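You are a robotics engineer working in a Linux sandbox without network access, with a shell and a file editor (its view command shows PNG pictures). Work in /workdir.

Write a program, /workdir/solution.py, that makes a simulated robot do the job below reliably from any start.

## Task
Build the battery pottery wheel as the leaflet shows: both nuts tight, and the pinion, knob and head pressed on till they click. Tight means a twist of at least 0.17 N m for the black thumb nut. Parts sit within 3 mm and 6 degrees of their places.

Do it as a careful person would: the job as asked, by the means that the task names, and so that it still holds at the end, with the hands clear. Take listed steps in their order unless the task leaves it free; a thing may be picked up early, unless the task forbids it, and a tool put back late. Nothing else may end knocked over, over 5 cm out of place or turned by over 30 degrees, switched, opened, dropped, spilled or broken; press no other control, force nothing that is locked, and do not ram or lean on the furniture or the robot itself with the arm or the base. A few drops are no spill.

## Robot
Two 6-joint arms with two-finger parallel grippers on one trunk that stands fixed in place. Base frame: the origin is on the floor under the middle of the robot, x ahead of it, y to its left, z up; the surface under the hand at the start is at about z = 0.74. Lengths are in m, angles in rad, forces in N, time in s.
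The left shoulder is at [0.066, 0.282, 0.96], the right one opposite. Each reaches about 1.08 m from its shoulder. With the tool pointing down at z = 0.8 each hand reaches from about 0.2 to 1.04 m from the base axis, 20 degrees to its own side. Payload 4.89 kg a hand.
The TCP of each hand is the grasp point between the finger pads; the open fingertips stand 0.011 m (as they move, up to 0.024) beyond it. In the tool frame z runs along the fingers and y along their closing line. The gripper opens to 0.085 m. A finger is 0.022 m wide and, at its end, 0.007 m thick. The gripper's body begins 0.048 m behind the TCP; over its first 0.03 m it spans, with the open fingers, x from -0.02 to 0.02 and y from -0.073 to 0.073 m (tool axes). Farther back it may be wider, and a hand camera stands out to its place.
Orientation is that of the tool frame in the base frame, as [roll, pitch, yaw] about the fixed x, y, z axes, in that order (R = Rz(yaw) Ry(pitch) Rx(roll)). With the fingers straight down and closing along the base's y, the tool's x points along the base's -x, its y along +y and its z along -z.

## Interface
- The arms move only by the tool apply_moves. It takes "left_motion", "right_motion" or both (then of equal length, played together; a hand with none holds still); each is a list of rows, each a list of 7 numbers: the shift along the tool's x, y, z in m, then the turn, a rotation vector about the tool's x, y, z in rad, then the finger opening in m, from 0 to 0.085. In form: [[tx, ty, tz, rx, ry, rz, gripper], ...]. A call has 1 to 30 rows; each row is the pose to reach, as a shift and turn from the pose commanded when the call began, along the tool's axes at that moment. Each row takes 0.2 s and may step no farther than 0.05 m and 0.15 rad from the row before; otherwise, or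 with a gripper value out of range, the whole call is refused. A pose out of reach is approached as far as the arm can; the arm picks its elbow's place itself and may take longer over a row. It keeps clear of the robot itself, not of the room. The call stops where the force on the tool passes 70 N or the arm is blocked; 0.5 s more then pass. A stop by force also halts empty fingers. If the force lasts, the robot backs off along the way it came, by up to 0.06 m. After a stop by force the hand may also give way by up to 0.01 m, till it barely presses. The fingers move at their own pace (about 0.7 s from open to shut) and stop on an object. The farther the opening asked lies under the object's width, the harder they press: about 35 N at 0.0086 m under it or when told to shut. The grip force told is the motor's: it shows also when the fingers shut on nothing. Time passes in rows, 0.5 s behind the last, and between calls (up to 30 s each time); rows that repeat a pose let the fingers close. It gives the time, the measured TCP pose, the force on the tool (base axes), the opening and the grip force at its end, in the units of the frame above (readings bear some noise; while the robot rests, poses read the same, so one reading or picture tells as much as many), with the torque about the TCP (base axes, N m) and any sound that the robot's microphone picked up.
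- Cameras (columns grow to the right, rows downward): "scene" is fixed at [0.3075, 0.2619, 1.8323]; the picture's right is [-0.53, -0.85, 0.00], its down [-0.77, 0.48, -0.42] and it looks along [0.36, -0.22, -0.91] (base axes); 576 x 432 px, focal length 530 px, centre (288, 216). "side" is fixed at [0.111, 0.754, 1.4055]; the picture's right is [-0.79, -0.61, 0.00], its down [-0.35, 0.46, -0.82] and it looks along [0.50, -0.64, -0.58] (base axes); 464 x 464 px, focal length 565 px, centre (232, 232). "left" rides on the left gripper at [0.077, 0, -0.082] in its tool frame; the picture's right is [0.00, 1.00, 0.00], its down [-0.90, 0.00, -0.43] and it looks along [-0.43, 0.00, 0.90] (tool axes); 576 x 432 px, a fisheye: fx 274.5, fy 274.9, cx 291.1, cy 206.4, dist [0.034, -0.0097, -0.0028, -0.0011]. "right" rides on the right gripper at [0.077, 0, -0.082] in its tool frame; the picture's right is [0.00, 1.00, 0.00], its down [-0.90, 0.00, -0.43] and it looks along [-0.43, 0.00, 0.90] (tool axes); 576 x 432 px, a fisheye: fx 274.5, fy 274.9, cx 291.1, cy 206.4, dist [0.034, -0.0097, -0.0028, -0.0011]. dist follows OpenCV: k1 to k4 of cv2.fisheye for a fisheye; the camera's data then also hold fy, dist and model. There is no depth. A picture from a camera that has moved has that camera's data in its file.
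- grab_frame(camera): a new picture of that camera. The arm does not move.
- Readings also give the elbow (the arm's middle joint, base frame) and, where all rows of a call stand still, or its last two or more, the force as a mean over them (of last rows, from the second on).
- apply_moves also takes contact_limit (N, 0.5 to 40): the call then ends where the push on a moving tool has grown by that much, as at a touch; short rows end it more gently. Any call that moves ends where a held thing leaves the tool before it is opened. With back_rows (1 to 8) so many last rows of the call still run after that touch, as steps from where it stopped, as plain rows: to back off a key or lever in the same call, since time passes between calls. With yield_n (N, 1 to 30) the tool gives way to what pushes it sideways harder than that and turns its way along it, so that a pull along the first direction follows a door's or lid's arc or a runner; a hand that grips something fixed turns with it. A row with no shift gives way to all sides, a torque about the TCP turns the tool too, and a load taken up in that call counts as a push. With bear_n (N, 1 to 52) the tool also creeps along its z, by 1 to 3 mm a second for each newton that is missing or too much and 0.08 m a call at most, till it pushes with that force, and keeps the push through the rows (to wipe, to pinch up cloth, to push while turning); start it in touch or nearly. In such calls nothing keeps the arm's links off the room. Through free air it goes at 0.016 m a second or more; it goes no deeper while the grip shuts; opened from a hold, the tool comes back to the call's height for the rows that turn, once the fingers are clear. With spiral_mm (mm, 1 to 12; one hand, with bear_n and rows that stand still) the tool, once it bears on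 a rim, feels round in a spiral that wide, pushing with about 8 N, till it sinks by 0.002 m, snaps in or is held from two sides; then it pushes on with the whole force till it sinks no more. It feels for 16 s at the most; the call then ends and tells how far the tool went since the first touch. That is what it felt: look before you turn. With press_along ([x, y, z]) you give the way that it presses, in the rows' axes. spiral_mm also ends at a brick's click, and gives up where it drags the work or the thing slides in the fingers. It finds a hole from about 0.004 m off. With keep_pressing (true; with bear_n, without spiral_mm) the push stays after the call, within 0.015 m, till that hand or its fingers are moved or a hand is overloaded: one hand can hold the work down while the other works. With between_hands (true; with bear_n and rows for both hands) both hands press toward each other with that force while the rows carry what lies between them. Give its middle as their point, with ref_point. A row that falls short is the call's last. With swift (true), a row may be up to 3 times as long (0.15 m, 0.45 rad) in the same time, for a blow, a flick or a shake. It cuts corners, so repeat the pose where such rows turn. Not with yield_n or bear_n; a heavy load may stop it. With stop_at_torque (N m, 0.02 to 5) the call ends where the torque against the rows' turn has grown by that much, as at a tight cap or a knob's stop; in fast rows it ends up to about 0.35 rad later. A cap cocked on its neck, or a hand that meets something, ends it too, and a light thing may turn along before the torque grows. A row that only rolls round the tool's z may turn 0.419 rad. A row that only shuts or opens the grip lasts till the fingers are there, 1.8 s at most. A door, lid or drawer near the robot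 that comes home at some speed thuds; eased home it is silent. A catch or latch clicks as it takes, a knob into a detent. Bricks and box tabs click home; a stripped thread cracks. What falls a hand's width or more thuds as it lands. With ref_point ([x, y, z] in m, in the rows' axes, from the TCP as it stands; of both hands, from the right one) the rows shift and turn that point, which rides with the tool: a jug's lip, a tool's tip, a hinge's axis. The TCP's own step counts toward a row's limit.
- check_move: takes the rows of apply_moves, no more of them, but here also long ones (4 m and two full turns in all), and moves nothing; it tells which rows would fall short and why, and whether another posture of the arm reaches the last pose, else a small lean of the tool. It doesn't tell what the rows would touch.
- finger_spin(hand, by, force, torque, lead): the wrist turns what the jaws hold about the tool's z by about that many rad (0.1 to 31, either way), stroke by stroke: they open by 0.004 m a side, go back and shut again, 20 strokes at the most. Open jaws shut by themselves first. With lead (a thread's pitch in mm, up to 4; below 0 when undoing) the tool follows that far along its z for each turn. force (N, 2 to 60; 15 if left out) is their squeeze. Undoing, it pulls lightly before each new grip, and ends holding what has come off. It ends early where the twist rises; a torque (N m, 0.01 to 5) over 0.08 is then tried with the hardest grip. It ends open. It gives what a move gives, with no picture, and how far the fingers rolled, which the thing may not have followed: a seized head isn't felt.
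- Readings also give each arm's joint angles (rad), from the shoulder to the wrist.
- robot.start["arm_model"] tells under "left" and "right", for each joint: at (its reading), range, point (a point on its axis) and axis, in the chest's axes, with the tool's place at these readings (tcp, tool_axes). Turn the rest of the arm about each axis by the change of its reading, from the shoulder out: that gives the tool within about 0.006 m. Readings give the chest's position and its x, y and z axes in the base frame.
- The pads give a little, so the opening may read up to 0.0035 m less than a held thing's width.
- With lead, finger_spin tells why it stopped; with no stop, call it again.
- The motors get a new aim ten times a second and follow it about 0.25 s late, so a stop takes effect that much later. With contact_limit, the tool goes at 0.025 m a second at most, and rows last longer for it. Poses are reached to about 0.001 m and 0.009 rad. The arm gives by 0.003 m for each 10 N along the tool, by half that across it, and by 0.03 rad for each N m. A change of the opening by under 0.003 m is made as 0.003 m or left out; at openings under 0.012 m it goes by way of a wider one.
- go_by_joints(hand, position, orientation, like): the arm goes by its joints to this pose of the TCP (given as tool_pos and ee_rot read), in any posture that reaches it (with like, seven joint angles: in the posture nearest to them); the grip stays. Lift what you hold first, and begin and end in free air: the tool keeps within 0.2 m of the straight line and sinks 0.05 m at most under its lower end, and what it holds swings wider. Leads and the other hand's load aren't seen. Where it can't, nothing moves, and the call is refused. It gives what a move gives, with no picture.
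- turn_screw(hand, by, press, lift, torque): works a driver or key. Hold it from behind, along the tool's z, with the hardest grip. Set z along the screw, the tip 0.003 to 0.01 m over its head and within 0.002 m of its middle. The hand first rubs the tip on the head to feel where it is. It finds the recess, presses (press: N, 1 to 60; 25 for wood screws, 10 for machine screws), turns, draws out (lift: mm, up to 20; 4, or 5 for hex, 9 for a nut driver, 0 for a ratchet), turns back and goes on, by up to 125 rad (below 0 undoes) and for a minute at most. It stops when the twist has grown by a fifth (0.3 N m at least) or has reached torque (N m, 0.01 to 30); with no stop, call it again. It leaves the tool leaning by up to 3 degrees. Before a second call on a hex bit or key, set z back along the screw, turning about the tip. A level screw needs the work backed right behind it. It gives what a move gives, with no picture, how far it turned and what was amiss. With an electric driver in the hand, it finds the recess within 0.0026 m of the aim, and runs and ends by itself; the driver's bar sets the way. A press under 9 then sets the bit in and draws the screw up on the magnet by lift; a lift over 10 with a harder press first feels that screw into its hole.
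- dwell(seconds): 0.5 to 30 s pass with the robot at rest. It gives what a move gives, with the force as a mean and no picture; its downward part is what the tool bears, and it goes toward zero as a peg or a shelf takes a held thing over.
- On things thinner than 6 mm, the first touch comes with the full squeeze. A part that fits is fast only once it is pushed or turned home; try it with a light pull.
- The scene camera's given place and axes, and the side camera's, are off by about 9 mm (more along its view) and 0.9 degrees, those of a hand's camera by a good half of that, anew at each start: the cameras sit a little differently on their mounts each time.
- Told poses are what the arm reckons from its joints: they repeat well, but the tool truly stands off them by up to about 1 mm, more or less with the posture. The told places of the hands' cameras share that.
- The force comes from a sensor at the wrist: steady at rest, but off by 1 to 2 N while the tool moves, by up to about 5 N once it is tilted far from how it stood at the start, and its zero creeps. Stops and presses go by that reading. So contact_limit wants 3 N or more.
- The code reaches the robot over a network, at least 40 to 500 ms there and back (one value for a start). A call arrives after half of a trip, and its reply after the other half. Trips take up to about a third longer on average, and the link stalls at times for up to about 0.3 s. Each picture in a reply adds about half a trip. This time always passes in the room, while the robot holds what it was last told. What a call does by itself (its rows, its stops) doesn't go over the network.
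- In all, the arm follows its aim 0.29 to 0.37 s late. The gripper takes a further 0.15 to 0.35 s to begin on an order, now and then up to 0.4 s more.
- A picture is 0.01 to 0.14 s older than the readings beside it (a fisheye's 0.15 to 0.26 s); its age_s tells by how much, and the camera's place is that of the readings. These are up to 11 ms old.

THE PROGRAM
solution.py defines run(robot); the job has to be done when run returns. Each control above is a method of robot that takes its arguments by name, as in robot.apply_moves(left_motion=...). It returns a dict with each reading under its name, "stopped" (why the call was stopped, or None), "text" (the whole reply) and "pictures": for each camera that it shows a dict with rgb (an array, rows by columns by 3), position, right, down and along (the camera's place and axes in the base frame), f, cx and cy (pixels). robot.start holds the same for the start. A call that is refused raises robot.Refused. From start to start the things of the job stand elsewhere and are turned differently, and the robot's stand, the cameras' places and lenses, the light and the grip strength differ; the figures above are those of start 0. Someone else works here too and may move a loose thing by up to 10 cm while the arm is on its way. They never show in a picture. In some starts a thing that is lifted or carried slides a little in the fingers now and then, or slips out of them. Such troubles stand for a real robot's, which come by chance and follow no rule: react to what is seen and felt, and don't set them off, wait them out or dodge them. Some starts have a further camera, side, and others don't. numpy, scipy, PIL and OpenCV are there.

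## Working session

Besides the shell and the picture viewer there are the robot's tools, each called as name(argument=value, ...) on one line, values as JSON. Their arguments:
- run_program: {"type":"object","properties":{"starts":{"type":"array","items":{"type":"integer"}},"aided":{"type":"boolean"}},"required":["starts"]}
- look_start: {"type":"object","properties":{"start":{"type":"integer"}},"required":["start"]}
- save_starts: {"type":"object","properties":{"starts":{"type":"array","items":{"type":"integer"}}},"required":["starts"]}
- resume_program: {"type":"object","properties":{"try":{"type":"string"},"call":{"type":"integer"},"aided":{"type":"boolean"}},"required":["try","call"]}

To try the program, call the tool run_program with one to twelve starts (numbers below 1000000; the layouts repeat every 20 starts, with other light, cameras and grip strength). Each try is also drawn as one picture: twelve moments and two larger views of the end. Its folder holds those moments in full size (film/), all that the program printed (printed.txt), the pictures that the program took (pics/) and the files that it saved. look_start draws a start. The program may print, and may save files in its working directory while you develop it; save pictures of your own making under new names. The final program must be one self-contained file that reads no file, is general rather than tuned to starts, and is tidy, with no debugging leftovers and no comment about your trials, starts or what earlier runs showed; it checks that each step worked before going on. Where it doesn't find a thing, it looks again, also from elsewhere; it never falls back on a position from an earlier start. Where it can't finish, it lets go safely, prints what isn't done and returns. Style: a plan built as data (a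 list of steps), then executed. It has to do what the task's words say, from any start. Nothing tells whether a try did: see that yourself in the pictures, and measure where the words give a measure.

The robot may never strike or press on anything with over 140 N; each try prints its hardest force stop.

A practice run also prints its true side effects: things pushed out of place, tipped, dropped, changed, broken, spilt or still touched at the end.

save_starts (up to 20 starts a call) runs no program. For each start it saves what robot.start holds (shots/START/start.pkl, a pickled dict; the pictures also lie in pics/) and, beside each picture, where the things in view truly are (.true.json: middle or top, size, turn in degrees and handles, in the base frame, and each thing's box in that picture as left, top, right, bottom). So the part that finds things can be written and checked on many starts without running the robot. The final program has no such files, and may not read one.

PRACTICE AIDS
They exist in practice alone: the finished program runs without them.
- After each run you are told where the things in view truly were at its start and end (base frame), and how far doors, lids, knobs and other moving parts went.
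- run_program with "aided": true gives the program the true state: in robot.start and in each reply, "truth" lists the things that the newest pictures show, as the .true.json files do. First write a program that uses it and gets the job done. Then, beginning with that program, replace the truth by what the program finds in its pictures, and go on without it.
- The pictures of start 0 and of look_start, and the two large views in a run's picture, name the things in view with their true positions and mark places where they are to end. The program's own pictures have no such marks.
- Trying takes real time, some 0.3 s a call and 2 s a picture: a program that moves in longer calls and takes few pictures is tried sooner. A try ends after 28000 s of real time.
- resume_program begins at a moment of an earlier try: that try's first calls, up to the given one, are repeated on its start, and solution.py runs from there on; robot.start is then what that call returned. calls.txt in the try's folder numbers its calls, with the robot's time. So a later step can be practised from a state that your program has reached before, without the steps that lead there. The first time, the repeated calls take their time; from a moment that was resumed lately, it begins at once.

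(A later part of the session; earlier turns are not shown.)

View /workdir/tmp/a.png

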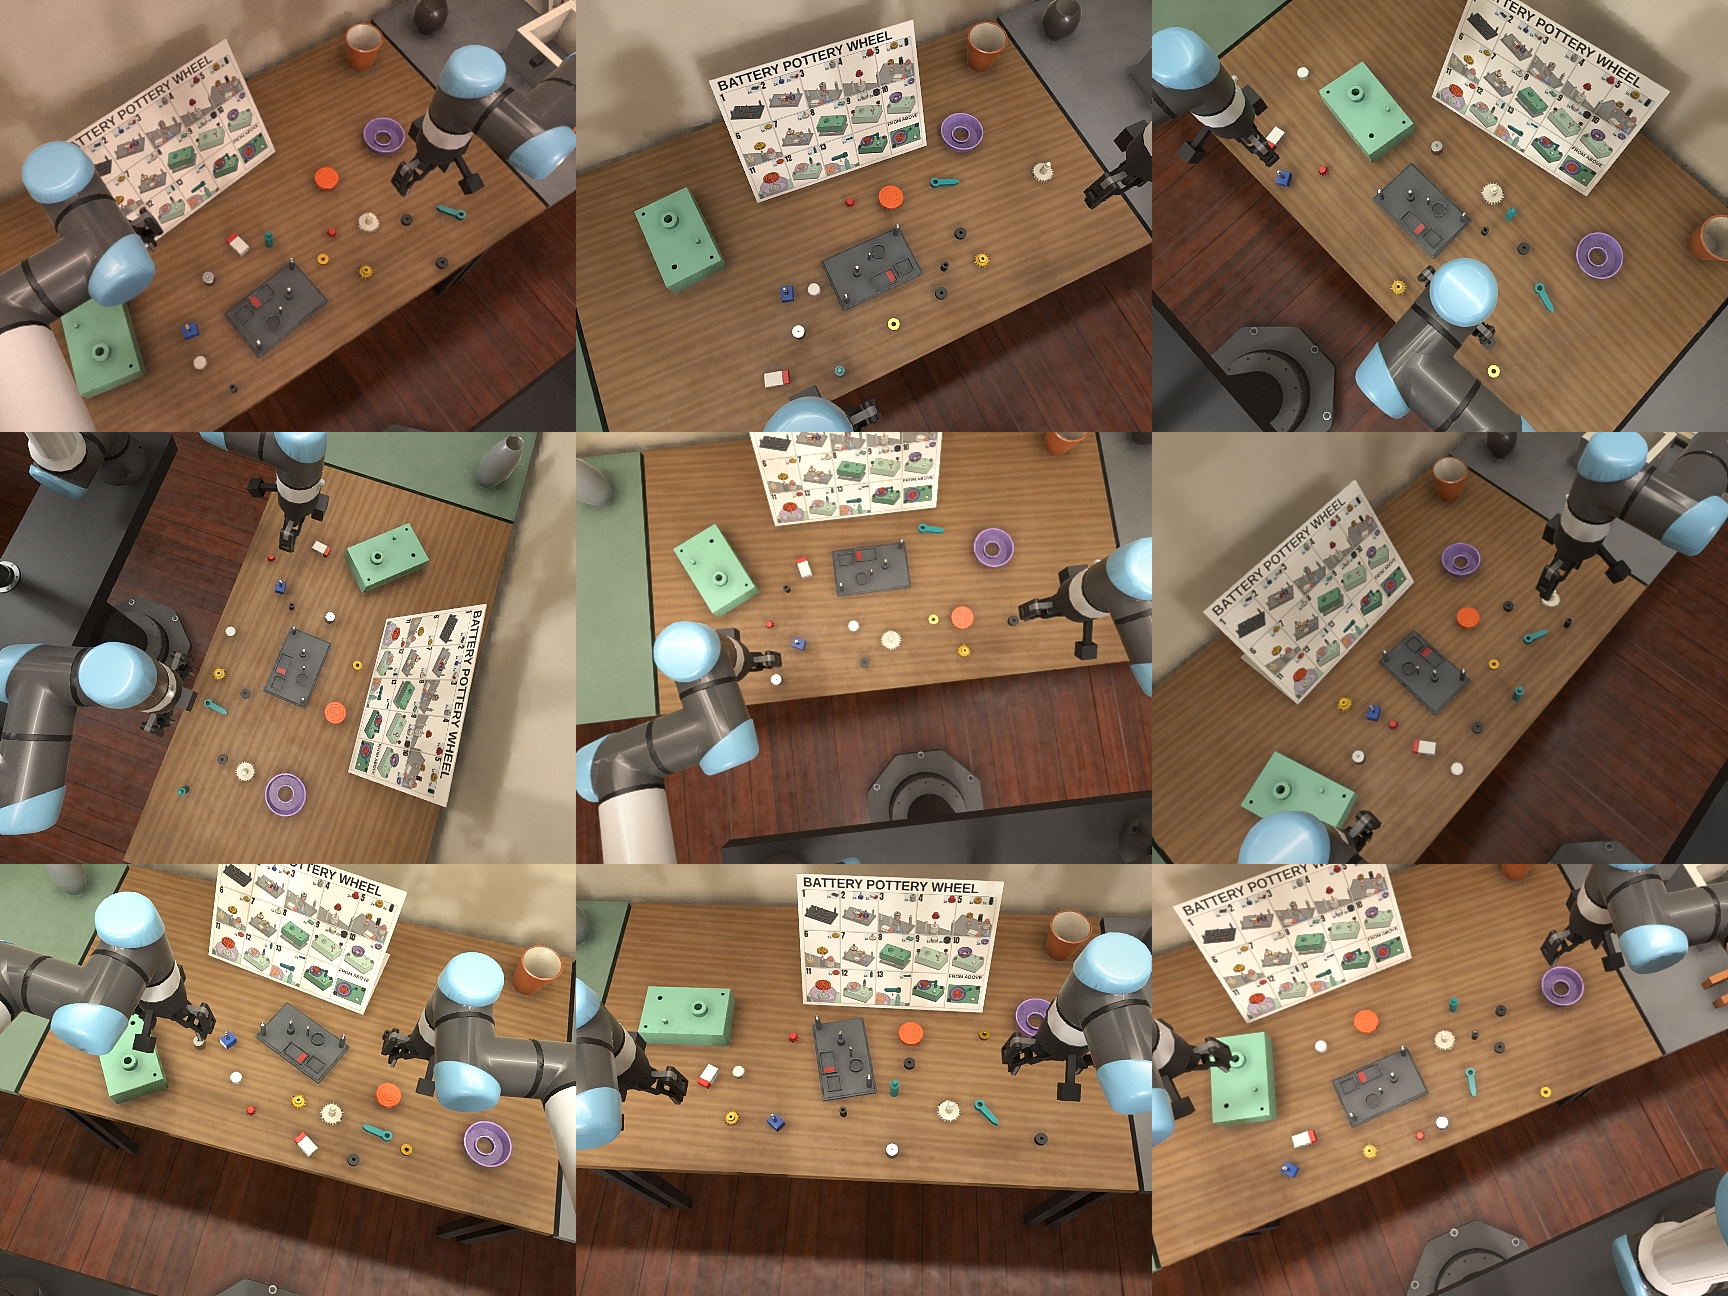

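```bash
cd /workdir; cat > tmp/tab.py <<'E'
import json,pickle,numpy as np
from collections import defaultdict
A=defaultdict(list)
for i in range(20):
    s=pickle.load(open(f'shots/{i}/start.pkl','rb'))
    seen={}
    for c in ['scene','right','left','side']:
        d=json.load(open(f'shots/{i}/pics/000_{c}.true.json'))
        for x in [v for v in d.values() if isinstance(v,list)][0]:
            seen[(x['name'],tuple(x['centre']))]=x
    for x in seen.values(): A[x['name']].append(x['centre']+[x['yaw']]+x['size']+x['foot_top_z'])
    ch=[x for x in seen.values() if x['name']=='wheel chassis'][0]
    cv=[x for x in seen.values() if x['name']=='green wheel cover'][0]
    print(i,len(seen),s['left_tool_pos'],s['left_ee_rot'],s['right_tool_pos'],s['right_ee_rot'],s['chest position'],ch['centre'],ch['yaw'],cv['centre'],cv['yaw'], s['pictures']['left']['f'], s['pictures']['left']['rgb'].shape)
for k,v in A.items():
    v=np.array(v); print(k,len(v),v.min(0),v.max(0))
E
python3 tmp/tab.py
```

```text
0 16 [0.7005, 0.3127, 1.039] [-3.142, 0.0, 3.142] [0.5597, -0.201, 1.0233] [3.141, 0.0, 3.14] [0.0, 0.0, 0.9603] [0.569, 0.11, 0.776] 97.0 [0.7, 0.445, 0.775] -10.0 274.5 (432, 576, 3)
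1 16 [0.4833, 0.3477, 1.0772] [3.142, 0.0, 3.14] [0.612, -0.2094, 1.0775] [3.142, 0.0, -3.142] [0.0, -0.0002, 0.9601] [0.74, 0.15, 0.776] -90.0 [0.967, 0.499, 0.775] -176.0 274.5 (432, 576, 3)
2 16 [0.5242, 0.1981, 0.9978] [-3.141, 0.0, 3.142] [0.5689, -0.2516, 0.9985] [3.141, 0.0, -3.141] [0.0001, 0.0, 0.96] [0.69, -0.05, 0.776] -90.0 [0.759, 0.195, 0.775] -97.0 274.5 (432, 576, 3)
3 16 [0.6361, 0.2659, 1.0482] [-3.142, 0.002, -3.142] [0.5434, -0.1377, 1.0644] [3.141, -0.002, 3.14] [0.0002, -0.0, 0.9601] [0.725, 0.042, 0.776] -93.0 [0.855, 0.409, 0.775] 43.0 274.5 (432, 576, 3)
4 16 [0.5474, 0.4036, 1.0232] [3.142, 0.0, 3.142] [0.5792, -0.1684, 1.0507] [3.141, 0.0, 3.141] [-0.0002, -0.0003, 0.96] [0.787, 0.136, 0.776] 91.0 [0.821, 0.521, 0.775] 26.0 274.5 (432, 576, 3)
5 16 [0.5951, 0.3405, 1.0374] [-3.142, 0.0, -3.141] [0.6415, -0.2452, 1.0562] [3.141, 0.0, -3.141] [0.0001, -0.0001, 0.9601] [0.795, -0.035, 0.776] -2.0 [0.779, 0.349, 0.775] -164.0 274.5 (432, 576, 3)
6 16 [0.6003, 0.2437, 1.0356] [-3.141, 0.0, 3.141] [0.6628, -0.1833, 0.9827] [3.141, 0.0, 3.14] [-0.0, 0.0, 0.96] [0.769, 0.055, 0.776] -114.0 [0.625, 0.426, 0.775] 35.0 274.5 (432, 576, 3)
7 16 [0.5758, 0.4572, 1.0468] [3.142, 0.0, 3.14] [0.6383, -0.1698, 1.0749] [-3.142, 0.0, -3.141] [-0.0001, 0.0, 0.9601] [0.799, 0.171, 0.776] -168.0 [0.882, 0.533, 0.775] 90.0 274.5 (432, 576, 3)
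8 16 [0.6695, 0.3109, 1.0443] [-3.141, 0.0, 3.136] [0.6446, -0.3871, 1.0181] [-3.14, 0.0, -3.141] [-0.0, 0.0, 0.9599] [0.613, 0.04, 0.776] 93.0 [0.742, 0.314, 0.775] 166.0 274.5 (432, 576, 3)
9 16 [0.5581, 0.2979, 0.9989] [-3.142, 0.0, 3.142] [0.5257, -0.1935, 1.0226] [3.142, 0.002, -3.14] [-0.0002, 0.0, 0.9601] [0.764, 0.043, 0.776] -95.0 [0.873, 0.353, 0.775] 97.0 274.5 (432, 576, 3)
10 16 [0.4826, 0.4374, 0.9919] [3.142, 0.0, 3.14] [0.5499, -0.1085, 1.037] [-3.141, 0.0, 3.141] [0.0001, -0.0002, 0.96] [0.544, 0.168, 0.776] 154.0 [0.767, 0.524, 0.775] -136.0 274.5 (432, 576, 3)
11 16 [0.5133, 0.2249, 1.0959] [3.14, 0.0, 3.142] [0.6666, -0.1667, 1.0329] [-3.142, 0.0, -3.141] [-0.0001, 0.0001, 0.96] [0.69, 0.1, 0.776] -90.0 [0.857, 0.451, 0.775] 172.0 274.5 (432, 576, 3)
12 16 [0.6313, 0.3498, 1.0137] [3.142, -0.002, -3.141] [0.5381, -0.1566, 1.0605] [-3.141, 0.002, 3.14] [-0.0, -0.0, 0.9603] [0.747, 0.117, 0.776] -92.0 [0.841, 0.469, 0.775] -137.0 274.5 (432, 576, 3)
13 16 [0.5637, 0.2529, 1.0695] [3.142, 0.0, -3.142] [0.6515, -0.1741, 1.056] [3.141, 0.0, 3.141] [-0.0001, -0.0001, 0.9601] [0.743, 0.019, 0.776] -90.0 [0.766, 0.422, 0.775] 84.0 274.5 (432, 576, 3)
14 16 [0.5436, 0.383, 1.0514] [3.14, 0.0, 3.138] [0.5495, -0.1091, 1.0742] [3.14, 0.0, -3.141] [-0.0, -0.0001, 0.96] [0.579, 0.042, 0.776] -83.0 [0.785, 0.428, 0.775] -102.0 274.5 (432, 576, 3)
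15 16 [0.6881, 0.3361, 1.0189] [3.142, 0.0, -3.141] [0.5387, -0.2494, 1.0498] [-3.141, 0.0, 3.14] [0.0001, 0.0002, 0.9598] [0.796, 0.046, 0.776] -86.0 [0.891, 0.415, 0.775] -75.0 274.5 (432, 576, 3)
16 16 [0.6374, 0.4172, 1.0888] [-3.142, 0.002, 3.141] [0.6441, -0.1077, 1.0002] [-3.14, 0.0, 3.141] [-0.0001, -0.0, 0.9601] [0.772, 0.139, 0.776] 81.0 [0.878, 0.41, 0.775] -67.0 274.5 (432, 576, 3)
17 16 [0.5993, 0.3655, 1.0068] [-3.142, -0.002, -3.141] [0.5372, -0.1608, 1.0039] [-3.14, 0.002, 3.14] [0.0, 0.0003, 0.9599] [0.781, 0.067, 0.776] -162.0 [0.902, 0.382, 0.775] 15.0 274.5 (432, 576, 3)
18 16 [0.5672, 0.2802, 1.0259] [-3.14, -0.002, 3.141] [0.6827, -0.3582, 1.0546] [-3.14, 0.0, -3.141] [0.0, 0.0002, 0.9598] [0.74, 0.05, 0.776] -90.0 [0.92, 0.367, 0.775] 155.0 274.5 (432, 576, 3)
19 16 [0.6617, 0.4643, 1.0306] [3.142, 0.002, 3.141] [0.5456, -0.1292, 1.0974] [3.14, 0.0, -3.141] [-0.0, 0.0001, 0.96] [0.746, 0.124, 0.776] -91.0 [0.852, 0.408, 0.775] 17.0 274.5 (432, 576, 3)
wheel chassis 20 [ 5.44e-01 -5.00e-02  7.76e-01 -1.68e+02  1.90e-01  1.20e-01  7.20e-02
  7.40e-01  8.12e-01] [7.99e-01 1.71e-01 7.76e-01 1.54e+02 1.90e-01 1.20e-01 7.20e-02 7.40e-01
 8.12e-01]
battery pack 20 [ 4.77e-01 -1.24e-01  7.49e-01 -1.69e+02  4.80e-02  2.60e-02  1.80e-02
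  7.40e-01  7.58e-01] [8.69e-01 4.68e-01 7.49e-01 1.73e+02 4.80e-02 2.60e-02 1.80e-02 7.40e-01
 7.58e-01]
blue speed control 20 [ 4.82e-01  1.17e-01  7.70e-01 -1.69e+02  3.00e-02  2.40e-02  6.00e-02
  7.40e-01  7.99e-01] [8.23e-01 3.91e-01 7.70e-01 1.66e+02 3.00e-02 2.40e-02 6.00e-02 7.40e-01
 7.99e-01]
motor 20 [ 4.80e-01 -5.70e-02  7.58e-01 -1.35e+02  2.60e-02  2.60e-02  3.60e-02
  7.40e-01  7.76e-01] [8.40e-01 4.41e-01 7.58e-01 1.64e+02 2.60e-02 2.60e-02 3.60e-02 7.40e-01
 7.76e-01]
black spacer sleeve 20 [ 4.29e-01 -3.65e-01  7.54e-01 -1.72e+02  1.50e-02  1.50e-02  2.80e-02
  7.40e-01  7.68e-01] [8.74e-01 3.54e-01 7.54e-01 1.46e+02 1.50e-02 1.50e-02 2.80e-02 7.40e-01
 7.68e-01]
brass thrust bearing 20 [ 4.56e-01 -3.96e-01  7.44e-01 -1.65e+02  2.40e-02  2.40e-02  9.00e-03
  7.40e-01  7.49e-01] [8.97e-01 2.08e-01 7.44e-01 1.74e+02 2.40e-02 2.40e-02 9.00e-03 7.40e-01
 7.49e-01]
yellow idler gear 20 [ 4.86e-01 -2.59e-01  7.48e-01 -1.73e+02  3.60e-02  3.60e-02  1.60e-02
  7.40e-01  7.56e-01] [8.93e-01 4.03e-01 7.48e-01 1.72e+02 3.60e-02 3.60e-02 1.60e-02 7.40e-01
 7.56e-01]
spindle gear 20 [ 4.48e-01 -3.97e-01  7.63e-01 -1.42e+02  5.20e-02  5.20e-02  4.70e-02
  7.40e-01  7.87e-01] [8.28e-01 2.07e-01 7.63e-01 1.74e+02 5.20e-02 5.20e-02 4.70e-02 7.40e-01
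 7.87e-01]
green wheel cover 20 [ 6.25e-01  1.95e-01  7.75e-01 -1.76e+02  1.90e-01  1.20e-01  7.00e-02
  7.40e-01  8.10e-01] [9.67e-01 5.33e-01 7.75e-01 1.72e+02 1.90e-01 1.20e-01 7.00e-02 7.40e-01
 8.10e-01]
purple slip pan 20 [ 6.28e-01 -4.48e-01  7.53e-01 -1.71e+02  1.00e-01  1.00e-01  2.70e-02
  7.40e-01  7.67e-01] [ 9.47e-01 -1.22e-01  7.53e-01  1.27e+02  1.00e-01  1.00e-01  2.70e-02
  7.40e-01  7.67e-01]
teal guide post 20 [ 4.42e-01 -3.91e-01  7.71e-01 -1.41e+02  1.90e-02  1.90e-02  6.20e-02
  7.40e-01  8.02e-01] [8.75e-01 3.00e-01 7.71e-01 1.26e+02 1.90e-02 1.90e-02 6.20e-02 7.40e-01
 8.02e-01]
teal guide arm 20 [ 5.42e-01 -3.71e-01  7.47e-01 -1.50e+02  6.60e-02  2.10e-02  1.40e-02
  7.40e-01  7.54e-01] [ 8.73e-01 -3.00e-02  7.47e-01  1.65e+02  6.60e-02  2.10e-02  1.40e-02
  7.40e-01  7.54e-01]
red pinion 20 [ 4.74e-01 -8.80e-02  7.48e-01 -1.44e+02  2.40e-02  2.30e-02  1.60e-02
  7.40e-01  7.56e-01] [8.99e-01 4.07e-01 7.48e-01 1.14e+02 2.40e-02 2.30e-02 1.60e-02 7.40e-01
 7.56e-01]
black thumb nut 40 [ 4.56e-01 -3.84e-01  7.46e-01 -1.75e+02  2.50e-02  2.50e-02  1.30e-02
  7.40e-01  7.53e-01] [8.87e-01 2.17e-01 7.46e-01 1.71e+02 2.50e-02 2.50e-02 1.30e-02 7.40e-01
 7.53e-01]
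white speed knob 20 [ 4.76e-01  7.20e-02  7.48e-01 -1.78e+02  2.60e-02  2.60e-02  1.60e-02
  7.40e-01  7.56e-01] [8.52e-01 4.86e-01 7.48e-01 1.52e+02 2.60e-02 2.60e-02 1.60e-02 7.40e-01
 7.56e-01]
```

```bash
cd /workdir; mkdir -p dev; cat > dev/geo.py <<'E'
import numpy as np, cv2, json, pickle
def cam_load(p):
    c=json.load(open(p+'.json')); c={k:(np.array(v) if isinstance(v,list) else v) for k,v in c.items()}
    c['rgb']=cv2.imread(p+'.png')[...,::-1].copy(); return c
def rays(c,uv):
    uv=np.asarray(uv,float)
    x=(uv[...,0]-c['cx'])/c['f']; y=(uv[...,1]-c['cy'])/c.get('fy',c['f'])
    if c.get('model')=='fisheye':
        k=c['dist']; td=np.hypot(x,y); t=td.copy()
        for _ in range(8):
            t2=t*t; t=td/(1+t2*(k[0]+t2*(k[1]+t2*(k[2]+t2*k[3]))))
        s=np.sin(t)/np.maximum(td,1e-9); x,y,z=x*s,y*s,np.cos(t)
    else: z=np.ones_like(x)
    d=x[...,None]*c['right']+y[...,None]*c['down']+z[...,None]*c['along']
    return d/np.linalg.norm(d,axis=-1,keepdims=True)
def on_plane(c,uv,z):
    d=rays(c,uv); t=(z-c['position'][2])/d[...,2]
    return c['position']+d*t[...,None]
def project(c,P):
    q=np.asarray(P,float)-c['position']; x,y,z=q@c['right'],q@c['down'],q@c['along']
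    if c.get('model')=='fisheye':
        k=c['dist']; r=np.hypot(x,y); t=np.arctan2(r,z); t2=t*t
        s=t*(1+t2*(k[0]+t2*(k[1]+t2*(k[2]+t2*k[3]))))/np.maximum(r,1e-9)
    else: s=1/z
    return np.stack([c['cx']+c['f']*x*s,c['cy']+c.get('fy',c['f'])*y*s],-1)
def truth(p):
    d=json.load(open(p+'.true.json')); return [v for v in d.values() if isinstance(v,list)][0]
E
cd dev; python3 -c "
from geo import *
c=cam_load('../shots/7/pics/000_scene'); s=cam_load('../shots/7/pics/000_side')
print(on_plane(c,[[802-576,1005-864],[996-576,1010-864]],0.745))
print(c['position'],s['position'])
"; cd ..; python3 -c "
from PIL import Image
W=Image.new('RGB',(464*4,464*2))
for i in range(8):
    W.paste(Image.open(f'shots/{i}/pics/000_side.png'),(464*(i%4),464*(i//4)))
W.save('tmp/a.png')"
```

```text
[[ 0.86885913  0.26813786  0.745     ]
 [ 0.88152987 -0.1759541   0.745     ]]
[0.25   0.0899 1.8702] [0.6586 0.9849 2.025 ]
```

View /workdir/tmp/a.png

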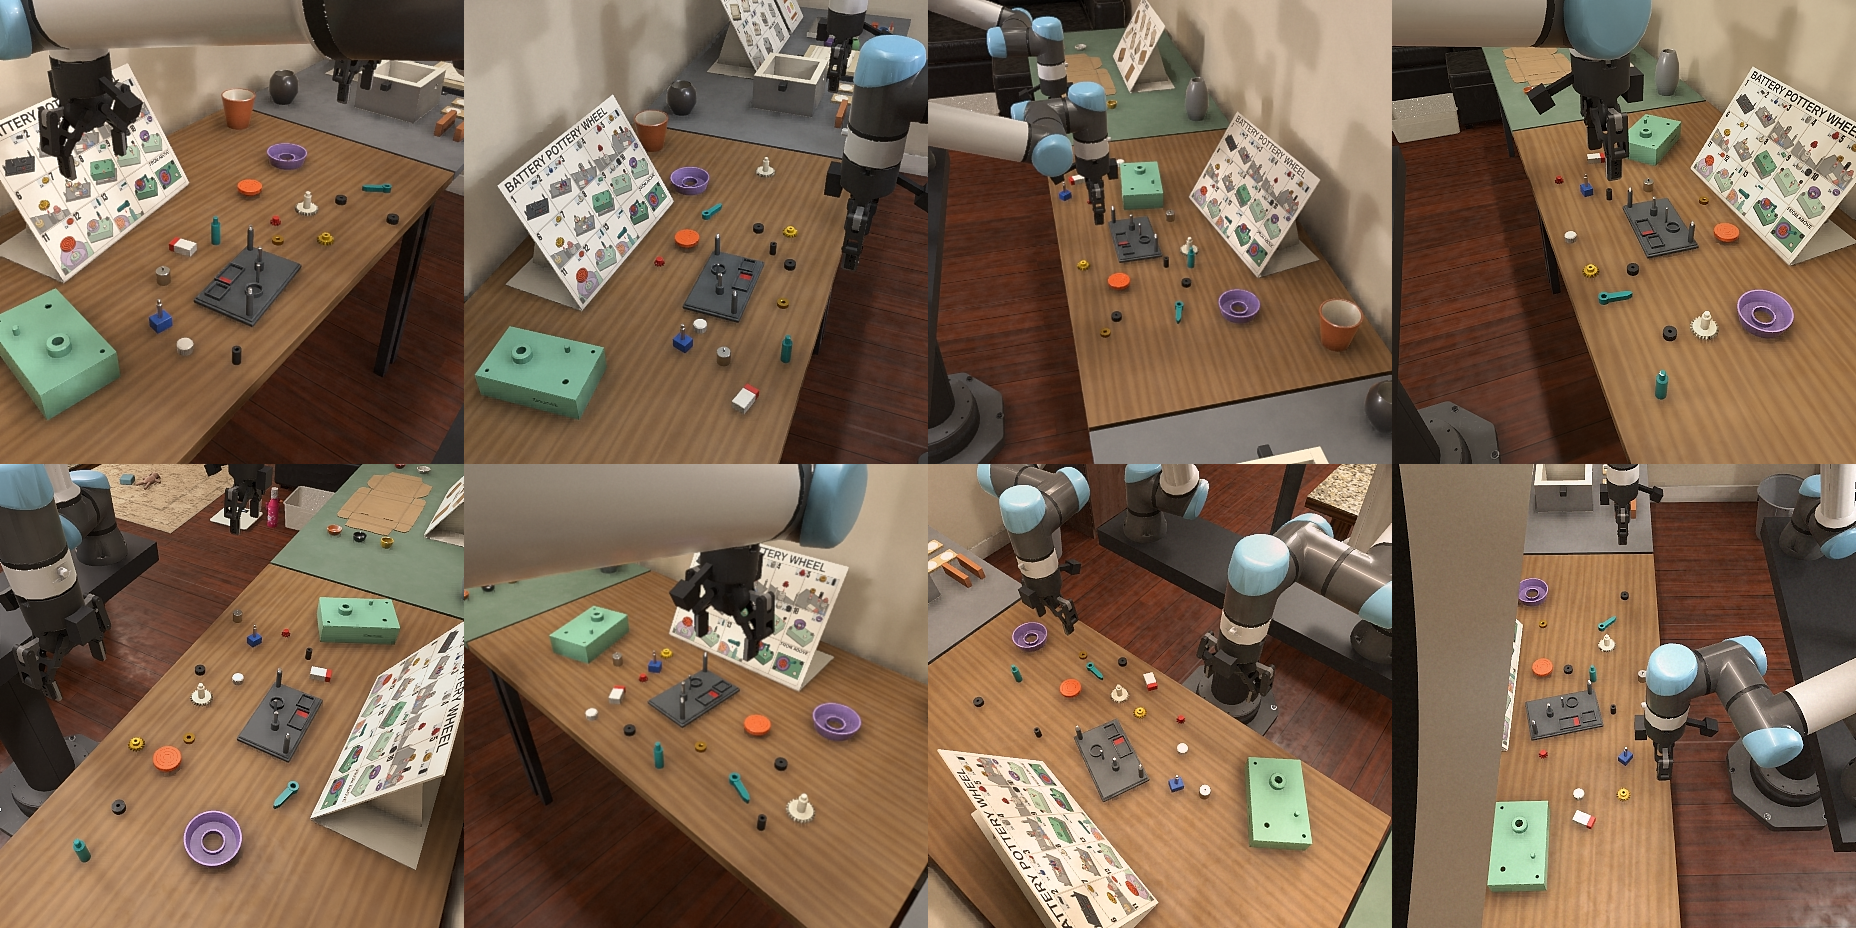

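```bash
cd /workdir/dev; cat >> geo.py <<'E'
def tri(obs):
    A=np.zeros((3,3));b=np.zeros(3)
    for c,uv in obs:
        d=rays(c,uv); M=np.eye(3)-np.outer(d,d); A+=M; b+=M@c['position']
    return np.linalg.solve(A,b)
E
python3 -c "
from geo import *
c=cam_load('../shots/0/pics/000_scene'); s=cam_load('../shots/0/pics/000_side'); l=cam_load('../shots/0/pics/000_left')
print(tri([(c,(275,153)),(s,(188,186))]), tri([(c,(226,39)),(s,(128,64))]), tri([(l,(293,229)),(s,(52,293))]), on_plane(l,[[293,229],[86,252]],0.745))
"
cat > /workdir/solution.py <<'E'
import numpy as np, os, pickle
from scipy.spatial.transform import Rotation as Rot
class Hand:
    def __init__(s,robot,name):
        s.r=robot; s.n=name; s.read(robot.start); s.g=0.085
    def read(s,o):
        s.o=o; s.p=np.array(o[s.n+'_tool_pos']); s.R=Rot.from_euler('xyz',o[s.n+'_ee_rot'])
    def go(s,p,R=None,**kw):
        R=s.R if R is None else R
        while True:
            d=s.R.inv().apply(np.array(p)-s.p); w=(s.R.inv()*R).as_rotvec()
            n=int(max(1,np.ceil(np.linalg.norm(d)/0.04),np.ceil(np.linalg.norm(w)/0.13)))
            rows=[list(d*k/n)+list(w*k/n)+[s.g] for k in range(1,min(n,30)+1)]
            o=s.r.apply_moves(**{s.n+'_motion':rows},**kw); s.read(o)
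            if n<=30 or o['stopped']: return o
def look(campos,along,right):
    along=np.array(along,float); along/=np.linalg.norm(along); right=np.array(right,float); right-=along*(right@along); right/=np.linalg.norm(right)
    down=np.cross(along,right)
    C=np.stack([right,down,along],1); T=np.array([[0,1,0],[-0.9026,0,-0.4305],[-0.4305,0,0.9026]]).T
    R=Rot.from_matrix(C@T.T)
    return np.array(campos)-R.apply([0.077,0,-0.082]),R
def run(robot):
    print(os.getcwd(), os.listdir('.'))
    L=Hand(robot,'left')
    BL=np.array([0.835,0.31,0.745]); BR=np.array([0.85,-0.11,0.745]); up=np.array([0.135,0.005,0.265])
    n=np.cross(up,BL-BR); n/=np.linalg.norm(n)
    if n[0]>0: n=-n
    print(n)
    first=True
    for v in (0.78,0.5,0.24):
        for u in ((0.12,0.31,0.5,0.69,0.88) if v!=0.5 else (0.88,0.69,0.5,0.31,0.12)):
            t=BL+(BR-BL)*u+up*v
            al=-n+np.array([0,0,-0.0])
            p,R=look(t+n*0.165+np.array([0,0,0.01]),al,[0,1,0])
            o=L.go(p,R,contact_limit=None) if False else L.go(p,R)
            if first: print(o['text'], list(o.keys()), list(o['pictures'].keys())); first=False
            print(p,L.p,o['stopped'])
            g=robot.grab_frame(camera='left')
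    print(g.keys(), g['text'])
E
```

```text
[ 0.89251104 -0.07366372  0.73703353] [ 1.03053636 -0.05049208  1.0029084 ] [0.88124943 0.31864632 0.68329664] [[ 0.84219991  0.31619891  0.745     ]
 [ 0.90710199 -0.10900028  0.745     ]]
```

```bash
cd /workdir; sed -i 's/BL=np.array(\[0.835,0.31,0.745\]); BR=np.array(\[0.85,-0.11,0.745\]); up=np.array(\[0.135,0.005,0.265\])/BL=np.array([0.842,0.316,0.745]); BR=np.array([0.90,-0.09,0.745]); up=np.array([0.135,0.022,0.26])/' solution.py; grep BL= solution.py
```

```text
    BL=np.array([0.842,0.316,0.745]); BR=np.array([0.90,-0.09,0.745]); up=np.array([0.135,0.022,0.26])
```

run_program(starts=[0], aided=true)

```text
start 0: the program ran to its end; ended at 29 s after 30 calls; force stops 0; side effects: none; picture: runs/002_start0/film.png
truly, at the start (base frame, m): wheel chassis middle [0.569, 0.11, 0.776], turned 97.0 degrees; battery pack middle [0.738, 0.106, 0.749], turned 12.0 degrees; blue speed control middle [0.623, 0.287, 0.77], turned -102.0 degrees; motor middle [0.7, 0.2, 0.758], turned -8.0 degrees; black spacer sleeve middle [0.476, 0.27, 0.754], turned -172.0 degrees; brass thrust bearing middle [0.606, -0.035, 0.744], turned -60.0 degrees; yellow idler gear middle [0.532, -0.098, 0.748], turned -154.0 degrees; spindle gear middle [0.624, -0.174, 0.763], turned 170.0 degrees; green wheel cover middle [0.7, 0.445, 0.775], turned -10.0 degrees; purple slip pan middle [0.786, -0.339, 0.753], turned 98.0 degrees; teal guide post middle [0.704, 0.044, 0.771], turned -4.0 degrees; teal guide arm middle [0.542, -0.349, 0.747], turned 35.0 degrees; red pinion middle [0.648, -0.088, 0.748], turned -59.0 degrees; black thumb nut middle [0.456, -0.251, 0.746], turned 171.0 degrees; black thumb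 nut middle [0.582, -0.251, 0.746], turned -81.0 degrees; white speed knob middle [0.556, 0.301, 0.748], turned 132.0 degrees
truly, at the end (base frame, m): wheel chassis middle [0.569, 0.11, 0.776], turned 97.0 degrees; battery pack middle [0.738, 0.106, 0.749], turned 12.0 degrees; blue speed control middle [0.623, 0.287, 0.77], turned -102.0 degrees; motor middle [0.7, 0.2, 0.758], turned -8.0 degrees; black spacer sleeve middle [0.476, 0.27, 0.754], turned -172.0 degrees; brass thrust bearing middle [0.606, -0.035, 0.744], turned -60.0 degrees; yellow idler gear middle [0.532, -0.098, 0.748], turned -154.0 degrees; spindle gear middle [0.624, -0.174, 0.763], turned 170.0 degrees; green wheel cover middle [0.7, 0.445, 0.775], turned -10.0 degrees; purple slip pan middle [0.786, -0.339, 0.753], turned 98.0 degrees; teal guide post middle [0.704, 0.044, 0.771], turned -4.0 degrees; teal guide arm middle [0.542, -0.349, 0.747], turned 35.0 degrees; red pinion middle [0.648, -0.088, 0.748], turned -59.0 degrees; black thumb nut middle [0.456, -0.251, 0.746], turned 171.0 degrees; black thumb nut middle [0.582, -0.251, 0.746], turned -81.0 degrees; white speed knob middle [0.556, 0.301, 0.748], turned 132.0 degrees
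/workdir/runs/002_start0 ['.link', 'solution.py', 'printed.txt', 'pics']
[-0.87614605 -0.12516372  0.46551277]
clock: 2.1
left_tool_pos: [0.9187, 0.277, 1.0155]
left_ee_rot: [3.07, 0.632, -3.068]
left_force: [-0.6, -2.3, 0.9]
left_wrist_torque: [0.27, 0.01, 0.17]
left_gripper_width: 0.0851
left_finger_force: 0.1
left_joint angles: [0.051, 0.703, 0.0, 1.211, 2.536, 1.714, 0.099]
left_elbow: [0.3341, 0.3991, 1.2842]
right_tool_pos: [0.5597, -0.2012, 1.0233]
right_ee_rot: [3.141, 0.0, 3.14]
right_force: [-0.1, -0.3, -0.1]
right_wrist_torque: [0.03, -0.01, 0.0]
right_gripper_width: 0.0851
right_finger_force: 0.0
right_joint angles: [0.164, 0.127, 0.0, 1.744, 1.873, 1.571, 0.166]
right_elbow: [0.112, -0.404, 1.382]
left joints allow a turn about the tool's z of: [3.142, -2.967]
chest position: [0.0, -0.0001, 0.9603]
chest axes: [[1.0, -0.0001, 0.0], [0.0001, 1.0, 0.0001], [0.0, -0.0001, 1.0]] ['stopped', 'text', 'clock', 'left_tool_pos', 'left_ee_rot', 'left_force', 'left_wrist_torque', 'left_gripper_width', 'left_finger_force', 'left_joint angles', 'left_elbow', 'right_tool_pos', 'right_ee_rot', 'right_force', 'right_wrist_torque', 'right_gripper_width', 'right_finger_force', 'right_joint angles', 'right_elbow', "left joints allow a turn about the tool's z of", 'chest position', 'chest axes', 'truth', 'pictures'] []
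[0.91963062 0.27720063 1.01492563] [0.9187 0.277  1.0155] None
[0.93065062 0.20006063 1.01492563] [0.9306 0.2002 1.014 ] None
[0.94167062 0.12292063 1.01492563] [0.9417 0.1224 1.0149] None
[0.95269062 0.04578063 1.01492563] [0.9523 0.0464 1.0151] None
[ 0.96371062 -0.03135937  1.01492563] [ 0.961  -0.016   1.0149] None
[ 0.92591062 -0.03751937  0.94212563] [ 0.9259 -0.0377  0.9425] None
[0.91489062 0.03962063 0.94212563] [0.9141 0.0393 0.9416] None
[0.90387062 0.11676063 0.94212563] [0.9037 0.1174 0.9426] None
[0.89285062 0.19390063 0.94212563] [0.8931 0.1933 0.9421] None
[0.88183062 0.27104063 0.94212563] [0.882 0.272 0.942] None
[0.84673062 0.26532063 0.87452563] [0.8468 0.2642 0.8752] None
[0.85775062 0.18818063 0.87452563] [0.8585 0.1882 0.874 ] None
[0.86877062 0.11104063 0.87452563] [0.8684 0.1107 0.8747] None
[0.87979062 0.03390063 0.87452563] [0.8792 0.0344 0.8741] None
[ 0.89081062 -0.04323937  0.87452563] [ 0.8905 -0.0434  0.8748] None
dict_keys(['stopped', 'text', 'taken', 'truth', 'pictures']) taken
```

```bash
cd /workdir; ls runs/002_start0 runs/002_start0/pics runs/002_start0/film; head -8 runs/002_start0/calls.txt | cut -c1-300; cat > dev/mont.py <<'E'
import sys, cv2, numpy as np
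def montage(ims,cols,out=None,labels=None):
    h=max(i.shape[0] for i in ims); w=max(i.shape[1] for i in ims); rows=(len(ims)+cols-1)//cols
    W=np.zeros((h*rows,w*cols,3),np.uint8)
    for k,i in enumerate(ims):
        if i.ndim==2: i=np.dstack([i]*3)
        y,x=h*(k//cols),w*(k%cols); W[y:y+i.shape[0],x:x+i.shape[1]]=i
        if labels: cv2.putText(W,str(labels[k]),(x+3,y+14),0,0.45,(0,255,255),1,cv2.LINE_AA)
    if out: cv2.imwrite(out,W[...,::-1])
    return W
if __name__=='__main__':
    cols=int(sys.argv[1]); sc=float(sys.argv[2]); fs=sys.argv[3:]
    montage([cv2.resize(cv2.imread(f)[...,::-1],None,fx=sc,fy=sc,interpolation=cv2.INTER_AREA if sc<1 else cv2.INTER_CUBIC) for f in fs],cols,'/workdir/tmp/a.png',[f.split('/')[-1][:-4] for f in fs])
E
python3 dev/mont.py 3 1 $(ls runs/002_start0/pics/*left.png | sed -n '2p;8p;13p')
```

```text
runs/002_start0:
calls.txt
film
film.png
pics
printed.txt
solution.py

runs/002_start0/film:
00_0s.png
01_6s.png
02_6s.png
03_12s.png
04_12s.png
05_17s.png
06_17s.png
07_23s.png
08_23s.png
09_28s.png
10_28s.png
11_29s.png

runs/002_start0/pics:
000_left.json
000_left.png
000_right.json
000_right.png
000_scene.json
000_scene.png
000_side.json
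000_side.png
002_left.json
002_left.png
004_left.json
004_left.png
007_left.json
007_left.png
009_left.json
009_left.png
011_left.json
011_left.png
014_left.json
014_left.png
016_left.json
016_left.png
018_left.json
018_left.png
021_left.json
021_left.png
023_left.json
023_left.png
025_left.json
025_left.png
028_left.json
028_left.png
030_left.json
030_left.png
032_left.json
032_left.png
035_left.json
035_left.png
1 2.1 s apply_moves
2 2.4 s grab_frame
3 3.9 s apply_moves
4 4.2 s grab_frame
5 6.0 s apply_moves
6 6.3 s grab_frame
7 7.9 s apply_moves
8 8.2 s grab_frame
```

View /workdir/tmp/a.png

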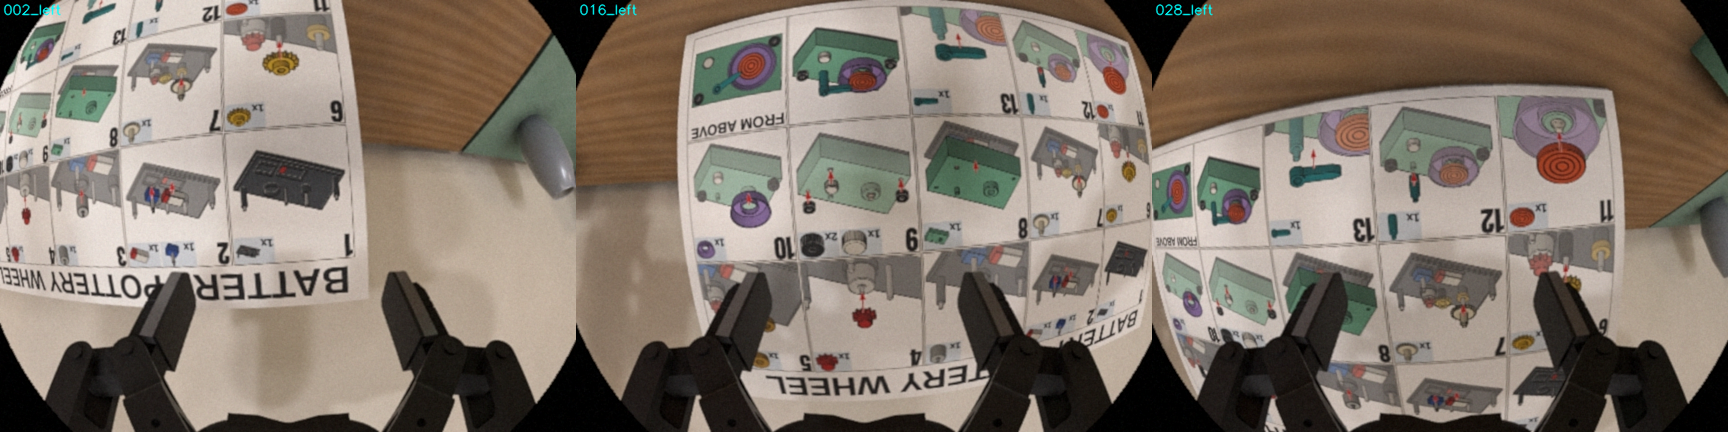

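```bash
cd /workdir/dev; cat > /workdir/tmp/r.py <<'E'
import sys; sys.path.insert(0,'/workdir/dev')
from geo import *; from mont import montage
import glob
fs=sorted(glob.glob('/workdir/runs/002_start0/pics/*left.png'))[1:]
ims=[]
for f in fs:
    im=cv2.imread(f)[...,::-1][::-1,::-1]
    ims.append(im)
order=[0,1,2,3,4,9,8,7,6,5,10,11,12,13,14]
def crop(k):
    im=ims[order[k]]
    return cv2.resize(im[140:360,170:400],None,fx=2.6,fy=2.6,interpolation=cv2.INTER_LANCZOS4)
montage([crop(k) for k in range(0,6)],3,'/workdir/tmp/a.png')
montage([crop(k) for k in range(6,15)],3,'/workdir/tmp/b.png')
E
python3 /workdir/tmp/r.py
```

```text
(no output)
```

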